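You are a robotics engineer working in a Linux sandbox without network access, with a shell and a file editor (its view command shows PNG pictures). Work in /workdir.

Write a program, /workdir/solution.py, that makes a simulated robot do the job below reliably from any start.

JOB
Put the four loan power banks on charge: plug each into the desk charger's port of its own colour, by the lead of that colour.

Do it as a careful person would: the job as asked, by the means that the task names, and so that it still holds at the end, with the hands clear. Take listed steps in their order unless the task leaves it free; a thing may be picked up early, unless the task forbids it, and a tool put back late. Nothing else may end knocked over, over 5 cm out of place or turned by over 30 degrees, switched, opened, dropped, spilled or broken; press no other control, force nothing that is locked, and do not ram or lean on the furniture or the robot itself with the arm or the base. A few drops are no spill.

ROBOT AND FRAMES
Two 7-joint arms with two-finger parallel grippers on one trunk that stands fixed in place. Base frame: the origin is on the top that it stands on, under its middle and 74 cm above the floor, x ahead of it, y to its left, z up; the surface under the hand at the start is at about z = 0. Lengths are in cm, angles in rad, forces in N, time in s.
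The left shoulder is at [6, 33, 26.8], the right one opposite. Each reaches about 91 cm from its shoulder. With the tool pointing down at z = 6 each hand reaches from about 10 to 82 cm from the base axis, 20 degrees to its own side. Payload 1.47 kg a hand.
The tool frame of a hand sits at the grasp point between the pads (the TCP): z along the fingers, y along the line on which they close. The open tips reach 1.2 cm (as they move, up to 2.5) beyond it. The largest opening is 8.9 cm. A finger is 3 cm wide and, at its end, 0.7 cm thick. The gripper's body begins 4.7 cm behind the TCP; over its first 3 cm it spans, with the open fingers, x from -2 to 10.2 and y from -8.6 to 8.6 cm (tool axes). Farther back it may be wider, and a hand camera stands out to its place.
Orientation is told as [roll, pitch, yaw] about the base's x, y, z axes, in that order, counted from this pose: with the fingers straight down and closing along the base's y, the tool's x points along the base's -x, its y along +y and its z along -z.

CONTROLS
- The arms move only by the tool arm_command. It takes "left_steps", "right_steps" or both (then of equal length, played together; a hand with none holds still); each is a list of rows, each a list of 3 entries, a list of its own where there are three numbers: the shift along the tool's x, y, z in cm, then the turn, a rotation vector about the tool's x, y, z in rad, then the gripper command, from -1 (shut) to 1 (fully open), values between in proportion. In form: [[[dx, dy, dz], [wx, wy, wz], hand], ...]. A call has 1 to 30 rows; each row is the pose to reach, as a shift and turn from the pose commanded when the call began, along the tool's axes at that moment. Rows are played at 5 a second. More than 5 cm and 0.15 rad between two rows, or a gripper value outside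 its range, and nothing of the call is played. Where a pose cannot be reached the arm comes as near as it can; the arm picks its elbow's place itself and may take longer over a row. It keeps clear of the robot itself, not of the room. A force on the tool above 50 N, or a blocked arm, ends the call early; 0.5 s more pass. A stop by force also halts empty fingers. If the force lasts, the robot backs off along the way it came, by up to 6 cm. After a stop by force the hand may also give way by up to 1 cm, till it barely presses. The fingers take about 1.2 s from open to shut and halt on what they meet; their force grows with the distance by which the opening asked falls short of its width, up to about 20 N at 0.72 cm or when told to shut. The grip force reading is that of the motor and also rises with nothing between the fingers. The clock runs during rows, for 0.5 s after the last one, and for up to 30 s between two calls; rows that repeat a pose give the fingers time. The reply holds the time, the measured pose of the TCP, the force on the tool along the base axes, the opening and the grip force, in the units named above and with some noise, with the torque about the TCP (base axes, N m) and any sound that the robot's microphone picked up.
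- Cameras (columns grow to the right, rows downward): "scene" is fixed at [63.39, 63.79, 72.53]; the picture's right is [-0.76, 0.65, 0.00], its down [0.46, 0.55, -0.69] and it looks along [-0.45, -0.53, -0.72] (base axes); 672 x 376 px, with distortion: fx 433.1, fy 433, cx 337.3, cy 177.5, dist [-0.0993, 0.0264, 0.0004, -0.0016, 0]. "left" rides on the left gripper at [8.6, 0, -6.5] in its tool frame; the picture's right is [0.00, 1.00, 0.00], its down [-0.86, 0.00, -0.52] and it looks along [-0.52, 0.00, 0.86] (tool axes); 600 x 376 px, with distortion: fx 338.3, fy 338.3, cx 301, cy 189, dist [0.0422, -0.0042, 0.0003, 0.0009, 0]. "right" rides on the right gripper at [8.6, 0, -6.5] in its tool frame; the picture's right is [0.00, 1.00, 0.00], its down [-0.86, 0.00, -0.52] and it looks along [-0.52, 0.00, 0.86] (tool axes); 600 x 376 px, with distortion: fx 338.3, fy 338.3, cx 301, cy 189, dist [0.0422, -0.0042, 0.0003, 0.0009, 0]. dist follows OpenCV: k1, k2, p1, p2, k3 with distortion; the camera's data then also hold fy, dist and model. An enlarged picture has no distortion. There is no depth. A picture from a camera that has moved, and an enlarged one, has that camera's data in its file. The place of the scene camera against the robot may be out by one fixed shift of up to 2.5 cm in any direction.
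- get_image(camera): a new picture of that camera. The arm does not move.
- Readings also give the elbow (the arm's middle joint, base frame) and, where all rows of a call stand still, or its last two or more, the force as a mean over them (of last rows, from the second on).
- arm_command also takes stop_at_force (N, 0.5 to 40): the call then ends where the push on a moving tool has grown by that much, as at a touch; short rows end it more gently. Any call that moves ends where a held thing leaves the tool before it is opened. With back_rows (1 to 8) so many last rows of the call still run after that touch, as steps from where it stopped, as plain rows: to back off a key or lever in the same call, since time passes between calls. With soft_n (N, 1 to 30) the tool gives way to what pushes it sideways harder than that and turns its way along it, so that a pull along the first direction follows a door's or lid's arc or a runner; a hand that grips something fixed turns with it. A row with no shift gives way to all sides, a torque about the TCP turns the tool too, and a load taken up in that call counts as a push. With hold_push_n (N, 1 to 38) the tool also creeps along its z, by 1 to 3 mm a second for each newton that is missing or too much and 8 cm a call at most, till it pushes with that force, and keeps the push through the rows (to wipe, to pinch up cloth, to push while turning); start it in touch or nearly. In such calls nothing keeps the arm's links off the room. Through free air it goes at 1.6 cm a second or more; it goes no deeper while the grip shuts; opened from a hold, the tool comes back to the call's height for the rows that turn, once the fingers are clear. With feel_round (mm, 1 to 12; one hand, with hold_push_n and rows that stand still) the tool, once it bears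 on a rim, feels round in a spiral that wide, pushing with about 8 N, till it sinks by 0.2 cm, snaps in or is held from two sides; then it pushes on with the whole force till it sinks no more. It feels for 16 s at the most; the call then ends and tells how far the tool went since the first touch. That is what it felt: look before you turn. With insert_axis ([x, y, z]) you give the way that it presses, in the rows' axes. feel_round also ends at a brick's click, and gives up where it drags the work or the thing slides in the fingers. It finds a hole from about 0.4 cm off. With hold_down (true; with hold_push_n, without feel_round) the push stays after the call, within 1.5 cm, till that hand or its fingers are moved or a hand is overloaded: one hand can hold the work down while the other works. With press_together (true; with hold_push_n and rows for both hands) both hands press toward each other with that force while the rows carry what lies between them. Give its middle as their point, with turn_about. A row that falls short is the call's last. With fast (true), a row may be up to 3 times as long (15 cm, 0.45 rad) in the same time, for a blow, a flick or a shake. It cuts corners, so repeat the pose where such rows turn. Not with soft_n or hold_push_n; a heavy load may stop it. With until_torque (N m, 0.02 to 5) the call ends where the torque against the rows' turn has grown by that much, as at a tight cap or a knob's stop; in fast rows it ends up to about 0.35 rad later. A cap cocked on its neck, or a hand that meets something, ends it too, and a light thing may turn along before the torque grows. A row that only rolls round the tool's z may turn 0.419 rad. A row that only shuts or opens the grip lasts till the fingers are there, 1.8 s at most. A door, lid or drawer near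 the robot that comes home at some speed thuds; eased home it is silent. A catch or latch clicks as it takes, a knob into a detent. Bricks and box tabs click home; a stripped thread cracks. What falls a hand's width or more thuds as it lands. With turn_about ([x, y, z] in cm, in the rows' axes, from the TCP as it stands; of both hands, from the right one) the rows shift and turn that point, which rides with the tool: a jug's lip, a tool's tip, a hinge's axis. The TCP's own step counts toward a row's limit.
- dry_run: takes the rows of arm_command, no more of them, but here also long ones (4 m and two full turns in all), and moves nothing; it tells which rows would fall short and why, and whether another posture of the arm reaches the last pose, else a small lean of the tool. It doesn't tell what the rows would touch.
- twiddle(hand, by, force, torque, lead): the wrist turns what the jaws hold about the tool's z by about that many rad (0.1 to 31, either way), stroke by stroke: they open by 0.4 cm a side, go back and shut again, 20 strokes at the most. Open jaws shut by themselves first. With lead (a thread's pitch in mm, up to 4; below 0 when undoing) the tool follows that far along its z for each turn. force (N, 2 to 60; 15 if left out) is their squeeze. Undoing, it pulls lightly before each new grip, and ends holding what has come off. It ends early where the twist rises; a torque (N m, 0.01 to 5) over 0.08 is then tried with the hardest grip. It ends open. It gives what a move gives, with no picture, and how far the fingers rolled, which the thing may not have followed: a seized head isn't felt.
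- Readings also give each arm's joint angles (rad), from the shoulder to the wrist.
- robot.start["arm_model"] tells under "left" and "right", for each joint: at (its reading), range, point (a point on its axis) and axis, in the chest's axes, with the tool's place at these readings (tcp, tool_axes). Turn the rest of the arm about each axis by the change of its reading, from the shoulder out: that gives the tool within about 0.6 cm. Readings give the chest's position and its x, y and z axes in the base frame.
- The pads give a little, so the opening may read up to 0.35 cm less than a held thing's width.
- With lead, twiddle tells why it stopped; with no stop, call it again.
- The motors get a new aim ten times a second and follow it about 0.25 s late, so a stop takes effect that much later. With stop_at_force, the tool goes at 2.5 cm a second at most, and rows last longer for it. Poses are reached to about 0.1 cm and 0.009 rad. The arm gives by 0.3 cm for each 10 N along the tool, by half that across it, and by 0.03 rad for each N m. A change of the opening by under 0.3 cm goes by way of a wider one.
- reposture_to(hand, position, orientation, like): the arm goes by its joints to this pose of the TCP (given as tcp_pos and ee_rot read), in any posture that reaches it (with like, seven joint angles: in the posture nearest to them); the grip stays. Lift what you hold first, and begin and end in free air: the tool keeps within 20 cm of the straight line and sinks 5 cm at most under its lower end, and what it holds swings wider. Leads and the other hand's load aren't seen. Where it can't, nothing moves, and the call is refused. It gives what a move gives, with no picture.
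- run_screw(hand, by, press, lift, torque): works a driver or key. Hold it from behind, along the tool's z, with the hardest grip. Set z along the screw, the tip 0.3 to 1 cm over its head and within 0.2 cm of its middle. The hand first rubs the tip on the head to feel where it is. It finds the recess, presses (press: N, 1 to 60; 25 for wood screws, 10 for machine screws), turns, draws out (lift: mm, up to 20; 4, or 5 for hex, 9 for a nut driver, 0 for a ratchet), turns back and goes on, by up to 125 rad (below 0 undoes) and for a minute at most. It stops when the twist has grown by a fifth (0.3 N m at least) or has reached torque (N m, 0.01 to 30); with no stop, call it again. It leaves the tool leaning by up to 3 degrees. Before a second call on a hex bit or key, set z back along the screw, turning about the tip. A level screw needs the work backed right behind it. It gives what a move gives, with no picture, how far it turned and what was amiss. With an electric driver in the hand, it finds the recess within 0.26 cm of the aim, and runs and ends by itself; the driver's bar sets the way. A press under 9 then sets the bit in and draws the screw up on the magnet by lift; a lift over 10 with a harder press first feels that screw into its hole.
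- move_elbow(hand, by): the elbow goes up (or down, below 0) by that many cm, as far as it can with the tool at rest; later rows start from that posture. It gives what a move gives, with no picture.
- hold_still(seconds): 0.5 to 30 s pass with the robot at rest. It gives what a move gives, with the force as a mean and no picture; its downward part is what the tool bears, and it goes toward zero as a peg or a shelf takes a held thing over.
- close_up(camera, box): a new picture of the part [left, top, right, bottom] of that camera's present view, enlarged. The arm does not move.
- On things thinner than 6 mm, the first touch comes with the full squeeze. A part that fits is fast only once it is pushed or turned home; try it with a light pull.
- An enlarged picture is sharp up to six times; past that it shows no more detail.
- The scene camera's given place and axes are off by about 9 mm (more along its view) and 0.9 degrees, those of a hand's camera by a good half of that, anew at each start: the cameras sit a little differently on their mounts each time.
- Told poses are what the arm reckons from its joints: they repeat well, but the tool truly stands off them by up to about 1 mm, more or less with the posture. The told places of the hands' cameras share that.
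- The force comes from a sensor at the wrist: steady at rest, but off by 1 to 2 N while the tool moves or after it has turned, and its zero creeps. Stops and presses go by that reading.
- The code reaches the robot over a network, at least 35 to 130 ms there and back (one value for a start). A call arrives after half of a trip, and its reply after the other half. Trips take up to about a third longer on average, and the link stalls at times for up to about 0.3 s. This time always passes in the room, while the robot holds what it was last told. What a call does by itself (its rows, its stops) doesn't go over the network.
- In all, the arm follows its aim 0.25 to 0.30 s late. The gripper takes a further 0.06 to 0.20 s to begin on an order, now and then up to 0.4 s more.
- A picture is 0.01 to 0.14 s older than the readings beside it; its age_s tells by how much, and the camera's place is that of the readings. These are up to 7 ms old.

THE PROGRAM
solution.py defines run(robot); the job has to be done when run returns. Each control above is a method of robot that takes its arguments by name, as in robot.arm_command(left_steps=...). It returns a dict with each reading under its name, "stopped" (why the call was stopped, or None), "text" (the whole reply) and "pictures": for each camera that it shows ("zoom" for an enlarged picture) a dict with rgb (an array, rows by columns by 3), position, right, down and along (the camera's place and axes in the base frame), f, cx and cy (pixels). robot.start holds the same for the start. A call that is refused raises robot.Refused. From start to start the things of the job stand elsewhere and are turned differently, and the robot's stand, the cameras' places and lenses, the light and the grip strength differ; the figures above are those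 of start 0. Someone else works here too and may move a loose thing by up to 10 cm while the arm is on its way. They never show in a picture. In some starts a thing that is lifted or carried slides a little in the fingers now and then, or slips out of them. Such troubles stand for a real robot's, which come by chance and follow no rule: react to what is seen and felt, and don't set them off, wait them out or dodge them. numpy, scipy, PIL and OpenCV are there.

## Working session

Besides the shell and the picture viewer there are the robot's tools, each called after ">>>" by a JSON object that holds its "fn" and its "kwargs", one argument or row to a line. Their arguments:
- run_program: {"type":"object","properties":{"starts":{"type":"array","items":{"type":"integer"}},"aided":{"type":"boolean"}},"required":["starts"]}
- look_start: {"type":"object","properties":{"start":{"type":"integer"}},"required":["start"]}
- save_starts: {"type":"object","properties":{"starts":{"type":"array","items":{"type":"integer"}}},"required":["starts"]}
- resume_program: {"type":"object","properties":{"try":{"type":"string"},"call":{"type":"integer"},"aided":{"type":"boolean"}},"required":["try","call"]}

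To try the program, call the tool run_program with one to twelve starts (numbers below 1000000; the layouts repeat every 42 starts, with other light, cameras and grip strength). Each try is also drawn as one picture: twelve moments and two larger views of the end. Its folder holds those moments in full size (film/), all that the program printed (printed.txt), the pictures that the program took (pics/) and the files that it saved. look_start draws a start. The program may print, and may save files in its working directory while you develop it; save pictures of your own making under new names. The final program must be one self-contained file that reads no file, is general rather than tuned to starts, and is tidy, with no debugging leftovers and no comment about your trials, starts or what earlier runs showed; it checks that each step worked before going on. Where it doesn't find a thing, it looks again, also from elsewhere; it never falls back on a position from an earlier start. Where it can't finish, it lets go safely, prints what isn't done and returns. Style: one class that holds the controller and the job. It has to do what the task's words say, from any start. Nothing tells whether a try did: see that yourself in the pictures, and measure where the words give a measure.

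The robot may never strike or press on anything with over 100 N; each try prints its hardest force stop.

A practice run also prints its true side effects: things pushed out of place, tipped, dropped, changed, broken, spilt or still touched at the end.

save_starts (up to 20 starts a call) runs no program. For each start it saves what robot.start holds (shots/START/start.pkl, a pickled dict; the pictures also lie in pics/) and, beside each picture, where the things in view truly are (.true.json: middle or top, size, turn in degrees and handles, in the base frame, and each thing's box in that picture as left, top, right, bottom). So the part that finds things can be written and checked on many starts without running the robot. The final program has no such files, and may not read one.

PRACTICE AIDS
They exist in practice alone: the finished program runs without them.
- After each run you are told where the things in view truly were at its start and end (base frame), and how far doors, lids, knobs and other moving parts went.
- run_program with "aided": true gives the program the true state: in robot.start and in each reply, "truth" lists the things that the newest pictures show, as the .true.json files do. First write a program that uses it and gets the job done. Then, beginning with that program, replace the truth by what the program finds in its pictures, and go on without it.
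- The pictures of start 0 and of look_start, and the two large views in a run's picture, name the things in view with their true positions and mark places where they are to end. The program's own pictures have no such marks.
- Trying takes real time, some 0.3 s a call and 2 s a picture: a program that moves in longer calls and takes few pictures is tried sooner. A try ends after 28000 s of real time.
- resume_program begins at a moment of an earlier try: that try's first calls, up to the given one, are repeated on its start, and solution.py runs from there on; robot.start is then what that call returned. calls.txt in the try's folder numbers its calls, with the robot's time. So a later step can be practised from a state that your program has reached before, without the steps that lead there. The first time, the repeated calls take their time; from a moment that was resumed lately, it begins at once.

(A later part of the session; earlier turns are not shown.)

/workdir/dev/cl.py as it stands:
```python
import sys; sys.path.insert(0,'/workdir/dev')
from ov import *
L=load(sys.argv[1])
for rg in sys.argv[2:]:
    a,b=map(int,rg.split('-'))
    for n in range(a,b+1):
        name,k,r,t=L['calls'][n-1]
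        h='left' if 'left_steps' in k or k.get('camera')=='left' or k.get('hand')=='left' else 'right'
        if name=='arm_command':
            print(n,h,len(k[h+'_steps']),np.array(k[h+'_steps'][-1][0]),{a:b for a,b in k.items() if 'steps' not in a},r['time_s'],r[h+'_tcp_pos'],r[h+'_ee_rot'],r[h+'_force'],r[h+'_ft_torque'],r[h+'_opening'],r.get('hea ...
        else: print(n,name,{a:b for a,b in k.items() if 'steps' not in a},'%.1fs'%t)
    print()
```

>>> {"fn": "run_program", "kwargs": {
  "starts": [356214,456954,279935,339371,274196,166781,410714,663817,776216,849745,335697,208601]
}}

```text
start 356214: the program ran to its end; ended at 467 s after 370 calls; force stops 0; side effects: none; picture: runs/046_start356214/film.png
truly, at the start (base frame, cm): blue charging lead middle [36.6, 41.2, 0.2]; wide blue plug middle [46.5, 47.9, 0.5], turned -70.0 degrees; small blue plug middle [48.4, 42.2, 0.4], turned -70.0 degrees; red charging lead middle [31.9, 6.3, 0.3]; wide red plug middle [22.8, 14.0, 0.5], turned 35.0 degrees; small red plug middle [27.8, 17.3, 0.4], turned 35.0 degrees; yellow charging lead middle [35.0, -2.4, 0.3]; wide yellow plug middle [30.5, -13.5, 0.5], turned 143.0 degrees; small yellow plug middle [25.7, -9.8, 0.4], turned 143.0 degrees; green charging lead middle [30.0, -47.5, 0.2]; wide green plug middle [40.0, -40.9, 0.5], turned -71.0 degrees; small green plug middle [41.8, -46.7, 0.4], turned -71.0 degrees
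truly, at the end (base frame, cm): blue charging lead middle [30.2, -9.9, 1.8]; wide blue plug middle [41.8, -5.1, 4.2], turned -90.0 degrees; small blue plug middle [41.6, -14.5, 4.2], turned -90.0 degrees; red charging lead middle [35.1, 9.6, 2.0]; wide red plug middle [41.8, 1.7, 4.2], turned -89.0 degrees; small red plug middle [41.6, 23.5, 4.2], turned -90.0 degrees; yellow charging lead middle [31.8, 9.8, 2.4]; wide yellow plug middle [41.8, 5.1, 4.2], turned -90.0 degrees; small yellow plug middle [41.6, 14.5, 4.2], turned -90.0 degrees; green charging lead middle [30.7, -12.5, 1.6]; wide green plug middle [41.8, -1.7, 4.2], turned -90.0 degrees; small green plug middle [41.6, -23.5, 4.2], turned -90.0 degrees
seated 8 real 677 cpu 20

start 456954: the program ran to its end; ended at 419 s after 330 calls; force stops 0; side effects: none; picture: runs/046_start456954/film.png
truly, at the start (base frame, cm): blue charging lead middle [22.5, 37.0, 0.2]; wide blue plug middle [34.4, 38.2, 0.5], turned -99.0 degrees; small blue plug middle [33.3, 32.3, 0.4], turned -99.0 degrees; red charging lead middle [20.1, 13.9, 0.2]; wide red plug middle [24.3, 25.1, 0.5], turned -35.0 degrees; small red plug middle [29.1, 21.5, 0.4], turned -35.0 degrees; yellow charging lead middle [30.4, -10.4, 0.2]; wide yellow plug middle [32.7, -22.2, 0.5], turned 176.0 degrees; small yellow plug middle [26.7, -21.6, 0.4], turned 176.0 degrees; green charging lead middle [32.0, -51.8, 0.2]; wide green plug middle [40.0, -42.9, 0.5], turned -56.0 degrees; small green plug middle [43.2, -48.0, 0.4], turned -56.0 degrees
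truly, at the end (base frame, cm): blue charging lead middle [30.3, -10.1, 1.8]; wide blue plug middle [41.8, -5.1, 4.2], turned -90.0 degrees; small blue plug middle [41.6, -14.5, 4.2], turned -90.0 degrees; red charging lead middle [35.0, 14.5, 3.0]; wide red plug middle [41.8, 1.7, 4.2], turned -90.0 degrees; small red plug middle [41.6, 23.5, 4.2], turned -90.0 degrees; yellow charging lead middle [32.3, 11.5, 2.1]; wide yellow plug middle [41.8, 5.1, 4.2], turned -90.0 degrees; small yellow plug middle [41.6, 14.5, 4.2], turned -90.0 degrees; green charging lead middle [30.7, -12.5, 1.7]; wide green plug middle [41.8, -1.7, 4.2], turned -90.0 degrees; small green plug middle [41.6, -23.5, 4.2], turned -90.0 degrees
seated 8 real 630 cpu 18

start 279935: the program ran to its end; ended at 452 s after 363 calls; force stops 0; side effects: none; picture: runs/046_start279935/film.png
truly, at the start (base frame, cm): blue charging lead middle [23.1, 48.6, 0.2]; wide blue plug middle [34.8, 51.1, 0.5], turned -92.0 degrees; small blue plug middle [34.4, 45.1, 0.4], turned -92.0 degrees; red charging lead middle [36.0, 9.4, 0.3]; wide red plug middle [28.9, 20.0, 0.5], turned 20.0 degrees; small red plug middle [34.6, 21.9, 0.4], turned 20.0 degrees; yellow charging lead middle [23.3, 12.5, 0.2]; wide yellow plug middle [26.3, 0.9, 0.5], turned 180.0 degrees; small yellow plug middle [20.3, 1.1, 0.4], turned 180.0 degrees; green charging lead middle [38.1, -33.1, 0.2]; wide green plug middle [48.0, -26.4, 0.5], turned -71.0 degrees; small green plug middle [49.9, -32.1, 0.4], turned -71.0 degrees
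truly, at the end (base frame, cm): blue charging lead middle [30.3, -0.2, 1.8]; wide blue plug middle [41.8, 4.9, 4.2], turned -90.0 degrees; small blue plug middle [41.6, -4.5, 4.2], turned -90.0 degrees; red charging lead middle [37.0, 17.9, 2.0]; wide red plug middle [41.8, 11.7, 4.2], turned -90.0 degrees; small red plug middle [41.6, 33.5, 4.2], turned -90.0 degrees; yellow charging lead middle [32.5, 20.9, 2.1]; wide yellow plug middle [41.8, 15.1, 4.2], turned -90.0 degrees; small yellow plug middle [41.6, 24.5, 4.2], turned -90.0 degrees; green charging lead middle [30.7, -2.5, 1.7]; wide green plug middle [41.8, 8.3, 4.2], turned -90.0 degrees
seated 8 real 651 cpu 20

start 339371: the program ran to its end; ended at 475 s after 379 calls; force stops 0; side effects: none; picture: runs/046_start339371/film.png
truly, at the start (base frame, cm): blue charging lead middle [37.1, 41.7, 0.2]; wide blue plug middle [46.3, 48.8, 0.5], turned -59.0 degrees; small blue plug middle [49.2, 43.6, 0.4], turned -59.0 degrees; red charging lead middle [30.7, 21.8, 0.2]; wide red plug middle [21.7, 29.6, 0.5], turned 35.0 degrees; small red plug middle [26.7, 32.9, 0.4], turned 35.0 degrees; yellow charging lead middle [34.7, 1.8, 0.2]; wide yellow plug middle [32.6, -10.3, 0.5], turned 150.0 degrees; small yellow plug middle [27.5, -7.1, 0.4], turned 150.0 degrees; green charging lead middle [20.7, -24.4, 0.2]; wide green plug middle [32.7, -23.8, 0.5], turned -102.0 degrees; small green plug middle [31.3, -29.6, 0.4], turned -102.0 degrees
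truly, at the end (base frame, cm): blue charging lead middle [30.2, 1.3, 1.8]; wide blue plug middle [41.8, 4.9, 4.2], turned -90.0 degrees; small blue plug middle [41.6, -4.5, 4.2], turned -90.0 degrees; red charging lead middle [33.8, 19.5, 2.6]; wide red plug middle [41.8, 11.7, 4.2], turned -90.0 degrees; small red plug middle [41.6, 33.5, 4.2], turned -90.0 degrees; yellow charging lead middle [32.5, 20.5, 2.1]; wide yellow plug middle [41.8, 15.1, 4.2], turned -90.0 degrees; small yellow plug middle [41.6, 24.5, 4.2], turned -90.0 degrees; green charging lead middle [30.7, -2.4, 1.6]; wide green plug middle [41.8, 8.3, 4.2], turned -90.0 degrees; small green plug middle [41.6, -13.5, 4.2], turned -90.0 degrees
seated 8 real 674 cpu 19

start 274196: the program ran to its end; ended at 386 s after 331 calls; force stops 0; side effects: none; picture: runs/046_start274196/film.png
truly, at the start (base frame, cm): blue charging lead middle [21.8, 42.6, 0.2]; wide blue plug middle [33.3, 39.3, 0.5], turned -120.0 degrees; red charging lead middle [31.6, 10.7, 0.2]; small red plug middle [36.0, 21.7, 0.4], turned -7.0 degrees; yellow charging lead middle [28.4, -7.1, 0.2]; wide yellow plug middle [35.6, -16.7, 0.5], turned -157.0 degrees; small yellow plug middle [30.0, -18.8, 0.4], turned -157.0 degrees; green charging lead middle [25.1, -27.9, 0.2]; wide green plug middle [37.5, -28.1, 0.5], turned -123.0 degrees; small green plug middle [34.2, -33.1, 0.4], turned -123.0 degrees
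truly, at the end (base frame, cm): blue charging lead middle [30.2, -9.7, 1.8]; wide blue plug middle [41.8, -5.1, 4.2], turned -90.0 degrees; small blue plug middle [41.6, -14.5, 4.2], turned -90.0 degrees; red charging lead middle [34.6, 11.6, 2.3]; wide red plug middle [41.8, 1.7, 4.2], turned -90.0 degrees; small red plug middle [41.6, 23.5, 4.2], turned -90.0 degrees; yellow charging lead middle [32.4, 7.4, 2.7]; wide yellow plug middle [41.8, 5.1, 4.2], turned -90.0 degrees; small yellow plug middle [41.6, 14.5, 4.2], turned -90.0 degrees; green charging lead middle [31.0, -14.3, 1.6]; wide green plug middle [41.8, -1.7, 4.2], turned -90.0 degrees; small green plug middle [41.6, -23.5, 4.2], turned -90.0 degrees
seated 8 real 559 cpu 17

start 166781: the program ran to its end; ended at 465 s after 367 calls; force stops 0; side effects: none; picture: runs/046_start166781/film.png
truly, at the start (base frame, cm): blue charging lead middle [22.7, 30.6, 0.2]; wide blue plug middle [34.6, 29.3, 0.5], turned -111.0 degrees; small blue plug middle [32.3, 23.7, 0.4], turned -111.0 degrees; red charging lead middle [27.0, 3.0, 0.2]; wide red plug middle [30.3, 14.5, 0.5], turned -31.0 degrees; small red plug middle [35.4, 11.3, 0.4], turned -31.0 degrees; yellow charging lead middle [36.6, -20.0, 0.2]; wide yellow plug middle [39.7, -32.5, 0.5], turned 159.0 degrees; small yellow plug middle [34.2, -30.2, 0.4], turned 159.0 degrees; green charging lead middle [26.6, -52.4, 0.2]; wide green plug middle [33.9, -42.9, 0.5], turned -52.0 degrees; small green plug middle [37.5, -47.7, 0.4], turned -52.0 degrees
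truly, at the end (base frame, cm): blue charging lead middle [30.2, -14.1, 1.8]; wide blue plug middle [41.8, -10.1, 4.2], turned -90.0 degrees; small blue plug middle [41.6, -19.5, 4.2], turned -90.0 degrees; red charging lead middle [36.4, 6.1, 3.2]; wide red plug middle [41.8, -3.3, 4.2], turned -90.0 degrees; small red plug middle [41.6, 18.5, 4.2], turned -90.0 degrees; yellow charging lead middle [33.3, 0.4, 2.5]; wide yellow plug middle [41.8, 0.1, 4.2], turned -90.0 degrees; small yellow plug middle [41.6, 9.5, 4.2], turned -90.0 degrees; green charging lead middle [35.3, -12.8, 2.7]; wide green plug middle [41.8, -6.7, 4.2], turned -90.0 degrees; small green plug middle [41.6, -28.5, 4.2], turned -90.0 degrees
seated 8 real 744 cpu 21

start 410714: the program ran to its end; ended at 477 s after 387 calls; force stops 0; side effects: none; picture: runs/046_start410714/film.png
truly, at the start (base frame, cm): blue charging lead middle [29.6, 44.7, 0.2]; wide blue plug middle [40.1, 50.4, 0.5], turned -76.0 degrees; small blue plug middle [41.4, 44.5, 0.4], turned -76.0 degrees; red charging lead middle [20.3, 6.8, 0.2]; wide red plug middle [17.1, 18.3, 0.5], turned 1.0 degrees; small red plug middle [23.1, 18.3, 0.4], turned 1.0 degrees; yellow charging lead middle [26.3, -0.5, 0.4]; wide yellow plug middle [33.9, -9.8, 0.5], turned -156.0 degrees; small yellow plug middle [28.4, -12.1, 0.4], turned -156.0 degrees; green charging lead middle [32.6, -34.6, 0.2]; wide green plug middle [44.3, -32.0, 0.5], turned -92.0 degrees; small green plug middle [43.9, -38.0, 0.4], turned -92.0 degrees
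truly, at the end (base frame, cm): blue charging lead middle [30.3, -5.1, 1.8]; wide blue plug middle [41.8, -0.1, 4.2], turned -90.0 degrees; small blue plug middle [41.6, -9.5, 4.2], turned -90.0 degrees; red charging lead middle [35.7, 16.2, 2.6]; wide red plug middle [41.8, 6.7, 4.2], turned -90.0 degrees; small red plug middle [41.6, 28.5, 4.2], turned -90.0 degrees; yellow charging lead middle [34.2, 18.8, 2.0]; wide yellow plug middle [41.8, 10.1, 4.2], turned -90.0 degrees; small yellow plug middle [41.6, 19.5, 4.2], turned -90.0 degrees; green charging lead middle [30.7, -7.5, 1.7]; wide green plug middle [41.8, 3.3, 4.2], turned -90.0 degrees; small green plug middle [41.6, -18.5, 4.2], turned -90.0 degrees
seated 8 real 715 cpu 21

start 663817: the program ran to its end; ended at 408 s after 362 calls; force stops 0; side effects: none; picture: runs/046_start663817/film.png
truly, at the start (base frame, cm): blue charging lead middle [34.0, 35.8, 0.2]; wide blue plug middle [43.3, 43.4, 0.5], turned -65.0 degrees; small blue plug middle [45.6, 37.9, 0.4], turned -65.0 degrees; red charging lead middle [32.1, -1.5, 0.2]; wide red plug middle [25.2, 8.2, 0.5], turned 21.0 degrees; small red plug middle [30.9, 10.2, 0.4], turned 21.0 degrees; yellow charging lead middle [11.5, -3.2, 0.2]; wide yellow plug middle [20.8, -10.6, 0.5], turned -143.0 degrees; small yellow plug middle [15.9, -14.1, 0.4], turned -143.0 degrees; green charging lead middle [28.0, -50.0, 0.2]; wide green plug middle [39.8, -48.0, 0.5], turned -95.0 degrees; small green plug middle [39.1, -54.0, 0.4], turned -95.0 degrees
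truly, at the end (base frame, cm): blue charging lead middle [30.2, -14.9, 1.8]; wide blue plug middle [41.8, -10.1, 4.2], turned -90.0 degrees; small blue plug middle [41.6, -19.5, 4.2], turned -90.0 degrees; red charging lead middle [33.7, 4.6, 2.6]; wide red plug middle [41.8, -3.3, 4.2], turned -90.0 degrees; small red plug middle [41.6, 18.5, 4.2], turned -90.0 degrees; yellow charging lead middle [32.6, 6.5, 2.1]; wide yellow plug middle [41.8, 0.1, 4.2], turned -90.0 degrees; small yellow plug middle [41.6, 9.5, 4.2], turned -90.0 degrees; green charging lead middle [30.7, -17.5, 1.6]; wide green plug middle [41.8, -6.7, 4.2], turned -90.0 degrees; small green plug middle [41.6, -28.5, 4.2], turned -90.0 degrees
seated 8 real 602 cpu 21

start 776216: the program ran to its end; ended at 434 s after 362 calls; force stops 0; side effects: none; picture: runs/046_start776216/film.png
truly, at the start (base frame, cm): blue charging lead middle [25.3, 35.3, 0.2]; wide blue plug middle [36.9, 32.2, 0.5], turned -120.0 degrees; small blue plug middle [33.8, 27.0, 0.4], turned -120.0 degrees; red charging lead middle [25.9, -1.2, 0.2]; wide red plug middle [27.3, 10.7, 0.5], turned -25.0 degrees; small red plug middle [33.0, 8.4, 0.4], turned -21.0 degrees; yellow charging lead middle [28.5, -1.0, 0.3]; wide yellow plug middle [31.5, -12.7, 0.5], turned 176.0 degrees; small yellow plug middle [25.5, -12.4, 0.5], turned -179.0 degrees; green charging lead middle [20.6, -48.5, 0.2]; wide green plug middle [30.3, -41.4, 0.5], turned -68.0 degrees; small green plug middle [32.3, -47.1, 0.4], turned -68.0 degrees
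truly, at the end (base frame, cm): blue charging lead middle [30.3, -10.1, 1.8]; wide blue plug middle [41.8, -5.1, 4.2], turned -90.0 degrees; small blue plug middle [41.6, -14.5, 4.2], turned -90.0 degrees; red charging lead middle [34.9, 9.9, 1.8]; wide red plug middle [41.8, 1.7, 4.2], turned -90.0 degrees; small red plug middle [41.6, 23.5, 4.2], turned -90.0 degrees; yellow charging lead middle [32.0, 9.9, 2.4]; wide yellow plug middle [41.8, 5.1, 4.2], turned -90.0 degrees; small yellow plug middle [41.6, 14.5, 4.2], turned -90.0 degrees; green charging lead middle [30.7, -12.4, 1.7]; wide green plug middle [41.8, -1.7, 4.2], turned -90.0 degrees; small green plug middle [41.6, -23.5, 4.2], turned -90.0 degrees
seated 8 real 632 cpu 21

start 849745: the program ran to its end; ended at 461 s after 363 calls; force stops 0; side effects: none; picture: runs/046_start849745/film.png
truly, at the start (base frame, cm): blue charging lead middle [21.1, 30.4, 0.2]; wide blue plug middle [32.8, 32.9, 0.5], turned -92.0 degrees; small blue plug middle [32.4, 26.9, 0.4], turned -92.0 degrees; red charging lead middle [36.1, -3.2, 0.2]; wide red plug middle [32.6, 7.7, 0.5], turned 15.0 degrees; small red plug middle [38.5, 9.0, 0.4], turned 15.0 degrees; yellow charging lead middle [36.5, -18.7, 0.2]; wide yellow plug middle [39.1, -31.3, 0.5], turned 159.0 degrees; small yellow plug middle [33.5, -29.0, 0.4], turned 159.0 degrees; green charging lead middle [20.6, -52.3, 0.2]; wide green plug middle [28.1, -42.9, 0.5], turned -53.0 degrees; small green plug middle [31.5, -47.8, 0.4], turned -53.0 degrees
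truly, at the end (base frame, cm): blue charging lead middle [30.2, -19.0, 1.8]; wide blue plug middle [41.8, -15.1, 4.2], turned -90.0 degrees; small blue plug middle [41.6, -24.5, 4.2], turned -90.0 degrees; red charging lead middle [35.7, -0.3, 2.9]; wide red plug middle [41.8, -8.3, 4.2], turned -90.0 degrees; small red plug middle [41.6, 13.5, 4.2], turned -90.0 degrees; yellow charging lead middle [31.9, -0.8, 2.3]; wide yellow plug middle [41.8, -4.9, 4.2], turned -90.0 degrees; small yellow plug middle [41.6, 4.5, 4.2], turned -90.0 degrees; green charging lead middle [30.7, -22.8, 1.7]; wide green plug middle [41.8, -11.7, 4.2], turned -90.0 degrees; small green plug middle [41.6, -33.5, 4.2], turned -90.0 degrees
seated 8 real 662 cpu 19

start 335697: the program ran to its end; ended at 481 s after 390 calls; force stops 0; side effects: none; picture: runs/046_start335697/film.png
truly, at the start (base frame, cm): blue charging lead middle [38.4, 44.2, 0.2]; wide blue plug middle [49.9, 41.2, 0.5], turned -119.0 degrees; small blue plug middle [46.9, 36.1, 0.4], turned -119.0 degrees; red charging lead middle [32.8, 12.6, 0.2]; wide red plug middle [33.9, 24.5, 0.5], turned -20.0 degrees; small red plug middle [39.5, 22.3, 0.4], turned -20.0 degrees; yellow charging lead middle [36.1, -2.9, 0.2]; wide yellow plug middle [40.2, -14.8, 0.5], turned 174.0 degrees; small yellow plug middle [34.2, -13.9, 0.4], turned 174.0 degrees; green charging lead middle [31.2, -46.9, 0.2]; wide green plug middle [41.7, -41.1, 0.5], turned -76.0 degrees; small green plug middle [43.0, -46.9, 0.4], turned -76.0 degrees
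truly, at the end (base frame, cm): blue charging lead middle [30.3, -10.2, 1.8]; wide blue plug middle [41.8, -5.1, 4.2], turned -90.0 degrees; small blue plug middle [41.6, -14.5, 4.2], turned -90.0 degrees; red charging lead middle [35.6, 11.4, 2.6]; wide red plug middle [41.8, 1.7, 4.2], turned -90.0 degrees; small red plug middle [41.6, 23.5, 4.2], turned -90.0 degrees; yellow charging lead middle [34.3, 13.8, 1.9]; wide yellow plug middle [41.8, 5.1, 4.2], turned -90.0 degrees; small yellow plug middle [41.6, 14.5, 4.2], turned -90.0 degrees; green charging lead middle [30.7, -12.5, 1.7]; wide green plug middle [41.8, -1.7, 4.2], turned -90.0 degrees; small green plug middle [41.6, -23.5, 4.2], turned -90.0 degrees
seated 8 real 722 cpu 21

start 208601: the program ran to its end; ended at 560 s after 442 calls; force stops 0; side effects: none; picture: runs/046_start208601/film.png
truly, at the start (base frame, cm): blue charging lead middle [42.0, 36.7, 0.2]; wide blue plug middle [49.7, 45.9, 0.5], turned -55.0 degrees; small blue plug middle [53.0, 40.9, 0.4], turned -55.0 degrees; red charging lead middle [33.2, -2.4, 0.2]; wide red plug middle [34.1, 9.5, 0.5], turned -19.0 degrees; small red plug middle [39.7, 7.4, 0.4], turned -19.0 degrees; yellow charging lead middle [36.3, -15.6, 0.2]; wide yellow plug middle [38.7, -27.9, 0.5], turned 176.0 degrees; small yellow plug middle [32.7, -27.3, 0.4], turned 176.0 degrees; green charging lead middle [33.2, -39.2, 0.2]; wide green plug middle [44.3, -43.5, 0.5], turned -126.0 degrees; small green plug middle [40.7, -48.3, 0.4], turned -126.0 degrees
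truly, at the end (base frame, cm): blue charging lead middle [30.3, -10.2, 1.8]; wide blue plug middle [41.8, -5.1, 4.2], turned -90.0 degrees; small blue plug middle [41.6, -14.5, 4.2], turned -90.0 degrees; red charging lead middle [33.5, 9.7, 2.7]; wide red plug middle [41.8, 1.7, 4.2], turned -90.0 degrees; small red plug middle [41.6, 23.5, 4.2], turned -90.0 degrees; yellow charging lead middle [31.7, 10.2, 2.0]; wide yellow plug middle [41.8, 5.1, 4.2], turned -90.0 degrees; small yellow plug middle [41.6, 14.5, 4.2], turned -90.0 degrees; green charging lead middle [30.7, -12.6, 1.6]; wide green plug middle [41.8, -1.7, 4.2], turned -90.0 degrees; small green plug middle [41.6, -23.5, 4.2], turned -90.0 degrees
seated 8 real 831 cpu 24
```

```bash
cd /workdir && python3 dev/story.py 46 | head -150; ls runs | tail -5; wc -l src/*.py solution.py
```

```text
start166781 465s: rs | rw | 129:yw R x-1.4 m0.058 o1.6 LAY | ys | yw | 221:gs R x0.8 o1.29 LAY | 253:gs R x0.8 r0.17 z0.2 o1.29 IN | gw | bs | bw
start208601 560s: 71:rw L x0.8 o1.59 LAY | 80:slide rs | rs | rw | 168:yw R x-1.4 o1.59 LAY | yw | ys | 261:gs R x0.8 r0.15 z0.3 o1.24 LAY | gw | 320:gs R x0.8 r-0.20 z0.2 o1.24 IN | 346:bw L x0.8 o1.59 LAY | 387:bs L x0.8 r-0.16 z0.3 o1.27 IN | bw
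start274196 386s: rs | rw | yw | ys | gw | gs | 245:bs L x0.8 r-0.20 z0.3 o1.28 LAY | 276:bs R x0.8 r0.19 z0.1 o1.28 IN | bw
start279935 452s: rs | 103:rw R x-1.4 o1.6 LAY | rw | ys | yw | 220:gs R x0.8 o1.28 LAY | gw | 279:gs R x0.8 r-0.16 z0.2 o1.28 IN | bs | bw
start335697 481s: rw | 100:rs L x2.1 o1.22 LAY | rs | 162:ys R x0.8 r-0.17 z0.4 o1.29 IN | yw | 216:gs R x0.8 o1.29 LAY | gw | 276:gs R x0.8 r-0.20 z0.2 o1.29 IN | 302:bw L x0.8 o1.6 LAY | 335:bs L x0.8 r-0.16 z0.4 o1.29 IN | bw
start339371 475s: rs | 91:rw R x0.8 o1.61 LAY | rw | yw | ys | gw | 241:gs R x0.8 r-0.16 z0.3 o1.29 IN | 267:bw L x0.8 o1.61 LAY | 294:bs L x-1.4 o1.23 LAY | bs | bw
start356214 467s: rs | rw | ys | 173:yw R x0.8 lean-0.30 r-0.49 z0.9 o1.63 IN | 198:gs R x0.8 o1.24 LAY | gw | gs | 282:bw L x0.8 o1.6 LAY | bs | bw
start410714 477s: rs | 100:rw R x0.8 o1.58 LAY | rw | ys | yw | 215:gs R x0.8 o1.29 LAY | gw | 273:gs R x0.8 r-0.15 z0.3 o1.25 IN | 299:bw L x0.8 o1.58 LAY | bs | bw
start456954 419s: rs | rw | yw | ys | 185:gs R x0.8 o1.27 LAY | gw | 244:gs R x0.8 r-0.17 z0.3 o1.27 IN | bs | bw
start663817 408s: rs | rw | yw | ys | 189:gs R x0.8 r-0.19 z0.4 o1.27 LAY | gw | gs | 274:bw L x0.8 o1.6 LAY | bs | bw
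start776216 434s: rs | rw | ys | 166:yw R x0.8 lean-0.23 r-0.33 z0.8 o1.64 IN | 191:gw R x0.8 o1.6 LAY | gw | 248:gs R x0.8 r-0.21 z0.3 o1.28 IN | 274:bw L x0.8 o1.6 LAY | 307:bs L x0.8 lean0.07 r0.33 z0.4 o1.28 IN | bw
start849745 461s: 69:rs L x-1.4 o1.28 LAY | rs | rw | 137:slide yw | yw | 197:ys R x0.8 r-0.20 z0.3 o1.28 IN | 219:gw R x0.8 o1.6 LAY | gs | gw | bs | bw
046_start410714
046_start456954
046_start663817
046_start776216
046_start849745
   554 src/a_vision.py
  1060 src/b_job.py
  1658 solution.py
  3272 total
```

```bash
cd /workdir && python3 dev/cl.py 46.208601 78-96; echo; python3 dev/cl.py 46.849745 135-150; grep -il refus runs/046_*/printed.txt runs/046_*/calls.txt
```

```text
78 get_image {'camera': 'left'} 1.2s
79 close_up {'camera': 'left', 'box': [163, 74, 263, 137]} 1.1s
80 close_up {'camera': 'left', 'box': [152, 173, 252, 236]} 1.2s
81 reposture_to {'hand': 'left', 'position': [40.63857746101515, 7.177657832059441, 16.0], 'orientation': [0.0, 0.0, 0.0028816253600791875], 'like': [0.6406015713377464, -0.3, -0.0, 2.2, -0.0, 1.2, -2.4981094568919677]} 1.3s
82 left 3 [-0.064 -0.022  5.   ] {} 87.8 [40.72, 7.19, 10.95] [0.0, -0.007, 0.01] [0.0, 0.4, 0.6] [-0.05, 0.01, -0.01] 0.41   0.9s
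83 left 16 [ 0.039 -0.004  7.055] {'stop_at_force': 5} 91.7 [40.7, 7.18, 3.98] [0.0, -0.007, 0.002] [-0.2, 0.2, -0.2] [-0.03, -0.04, 0.0] 0.41   3.3s
84 left 12 [ 0.021 -0.001  1.065] {'stop_at_force': 2} 94.1 [40.72, 7.13, 3.28] [0.0, -0.007, 0.002] [-0.6, -0.8, 0.4] [0.1, -0.05, 0.0] 0.41  stopped in row 9 (left hand): the force on the tool changed  1.8s
85 left 14 [ 4.6   -0.    -0.004] {'hold_push_n': 3, 'stop_at_force': 12} 97.6 [36.08, 7.1, 3.29] [-0.002, -0.009, 0.0] [1.3, 0.0, 3.3] [0.03, -0.08, 0.01] 0.35   5.9s
86 left 7 [ -0.114  -0.025 -12.709] {} 99.6 [36.1, 7.13, 15.79] [-0.002, 0.003, 0.0] [-0.1, -0.1, -0.4] [0.02, -0.01, 0.0] 0.41   1.7s
87 reposture_to {'hand': 'left', 'position': [36.43500914298943, 20.01238600236057, 33.0], 'orientation': [0.0, 0.3999999999999999, 0.0], 'like': [0.40333735437771595, -0.3, -0.0, 2.2, -0.0, 1.2, -2.738255299212077]} 1.7s
88 get_image {'camera': 'left'} 1.1s
89 close_up {'camera': 'left', 'box': [165, 72, 265, 134]} 0.7s
90 close_up {'camera': 'left', 'box': [150, 153, 250, 215]} 0.9s
91 reposture_to {'hand': 'left', 'position': [37.09951041521561, 6.184404120404259, 16.0], 'orientation': [0.0, 0.0, 1.2381213741299284], 'like': [0.7115637639574662, -0.3, -0.0, 2.2, -0.0, 1.2, -1.1919075155023982]} 1.9s
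92 dry_run {} 0.2s
93 dry_run {} 0.9s
94 dry_run {} 0.2s
95 left 4 [-1.51  -7.51   4.912] {} 106.5 [44.77, 5.18, 11.04] [-0.002, -0.002, 1.323] [0.0, -0.7, -0.8] [0.06, 0.01, 0.01] 4.0   1.0s
96 close_up {'camera': 'left', 'box': [346, 77, 567, 216]} 0.8s


135 get_image {'camera': 'right'} 0.9s
136 close_up {'camera': 'right', 'box': [248, 171, 348, 234]} 0.7s
137 close_up {'camera': 'right', 'box': [263, 125, 363, 188]} 0.7s
138 reposture_to {'hand': 'right', 'position': [40.415469165629716, -30.655745477394895, 16.0], 'orientation': [0.0, 0.0, -3.1406362167540522], 'like': [0.06801124585556036, -0.3, 0.0, 2.2, 0.0, 1.2, 0.0670548090198193]} 3.2s
139 right 3 [0.015 0.041 4.96 ] {} 168.9 [40.36, -30.72, 11.05] [-0.002, -0.003, 3.139] [-0.2, 0.3, 0.6] [-0.06, -0.06, 0.04] 0.35   1.5s
140 right 15 [ 0.023 -0.015  6.985] {'stop_at_force': 5} 172.5 [40.41, -30.73, 4.07] [-0.002, -0.003, 3.139] [-0.1, 0.3, 0.2] [-0.05, -0.01, 0.0] 0.35   2.2s
141 right 12 [ 0.003 -0.022  1.062] {'stop_at_force': 2} 175.1 [40.51, -30.72, 3.37] [-0.002, -0.003, 3.139] [-0.1, 0.1, 0.6] [-0.01, 0.04, -0.01] 0.35  stopped in row 10 (right hand): the force on the tool change 1.9s
142 right 14 [-4.92   0.002  0.002] {'hold_push_n': 3, 'stop_at_force': 12} 178.5 [35.58, -30.64, 3.37] [0.0, 0.004, 3.14] [1.1, -0.4, 3.9] [-0.04, -0.01, -0.01] 0.32   5.6s
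143 right 7 [  0.051   0.    -12.63 ] {} 180.6 [35.53, -30.66, 15.88] [-0.002, 0.002, 3.138] [-0.1, 0.0, -0.2] [0.0, -0.02, 0.0] 0.35   2.3s
144 reposture_to {'hand': 'right', 'position': [36.46456883399816, -29.962847809860527, 33.0], 'orientation': [0.0, 0.3999999999999999, 0.0], 'like': [1.2993662406647286, -0.3, -1.2, 2.2, -0.3, 1.2, -2.8]} 2.6s
145 get_image {'camera': 'right'} 0.9s
146 close_up {'camera': 'right', 'box': [248, 153, 348, 216]} 0.7s
147 close_up {'camera': 'right', 'box': [263, 125, 363, 187]} 0.9s
148 reposture_to {'hand': 'right', 'position': [37.38155839576457, -29.832188811325263, 16.0], 'orientation': [0.0, 0.0, -2.0429395212262964], 'like': [0.10060420119498698, -0.3, -0.0, 2.2, -0.0, 1.2, -0.9980489311685097]} 1.9s
149 dry_run {} 0.8s
150 dry_run {} 0.2s
```

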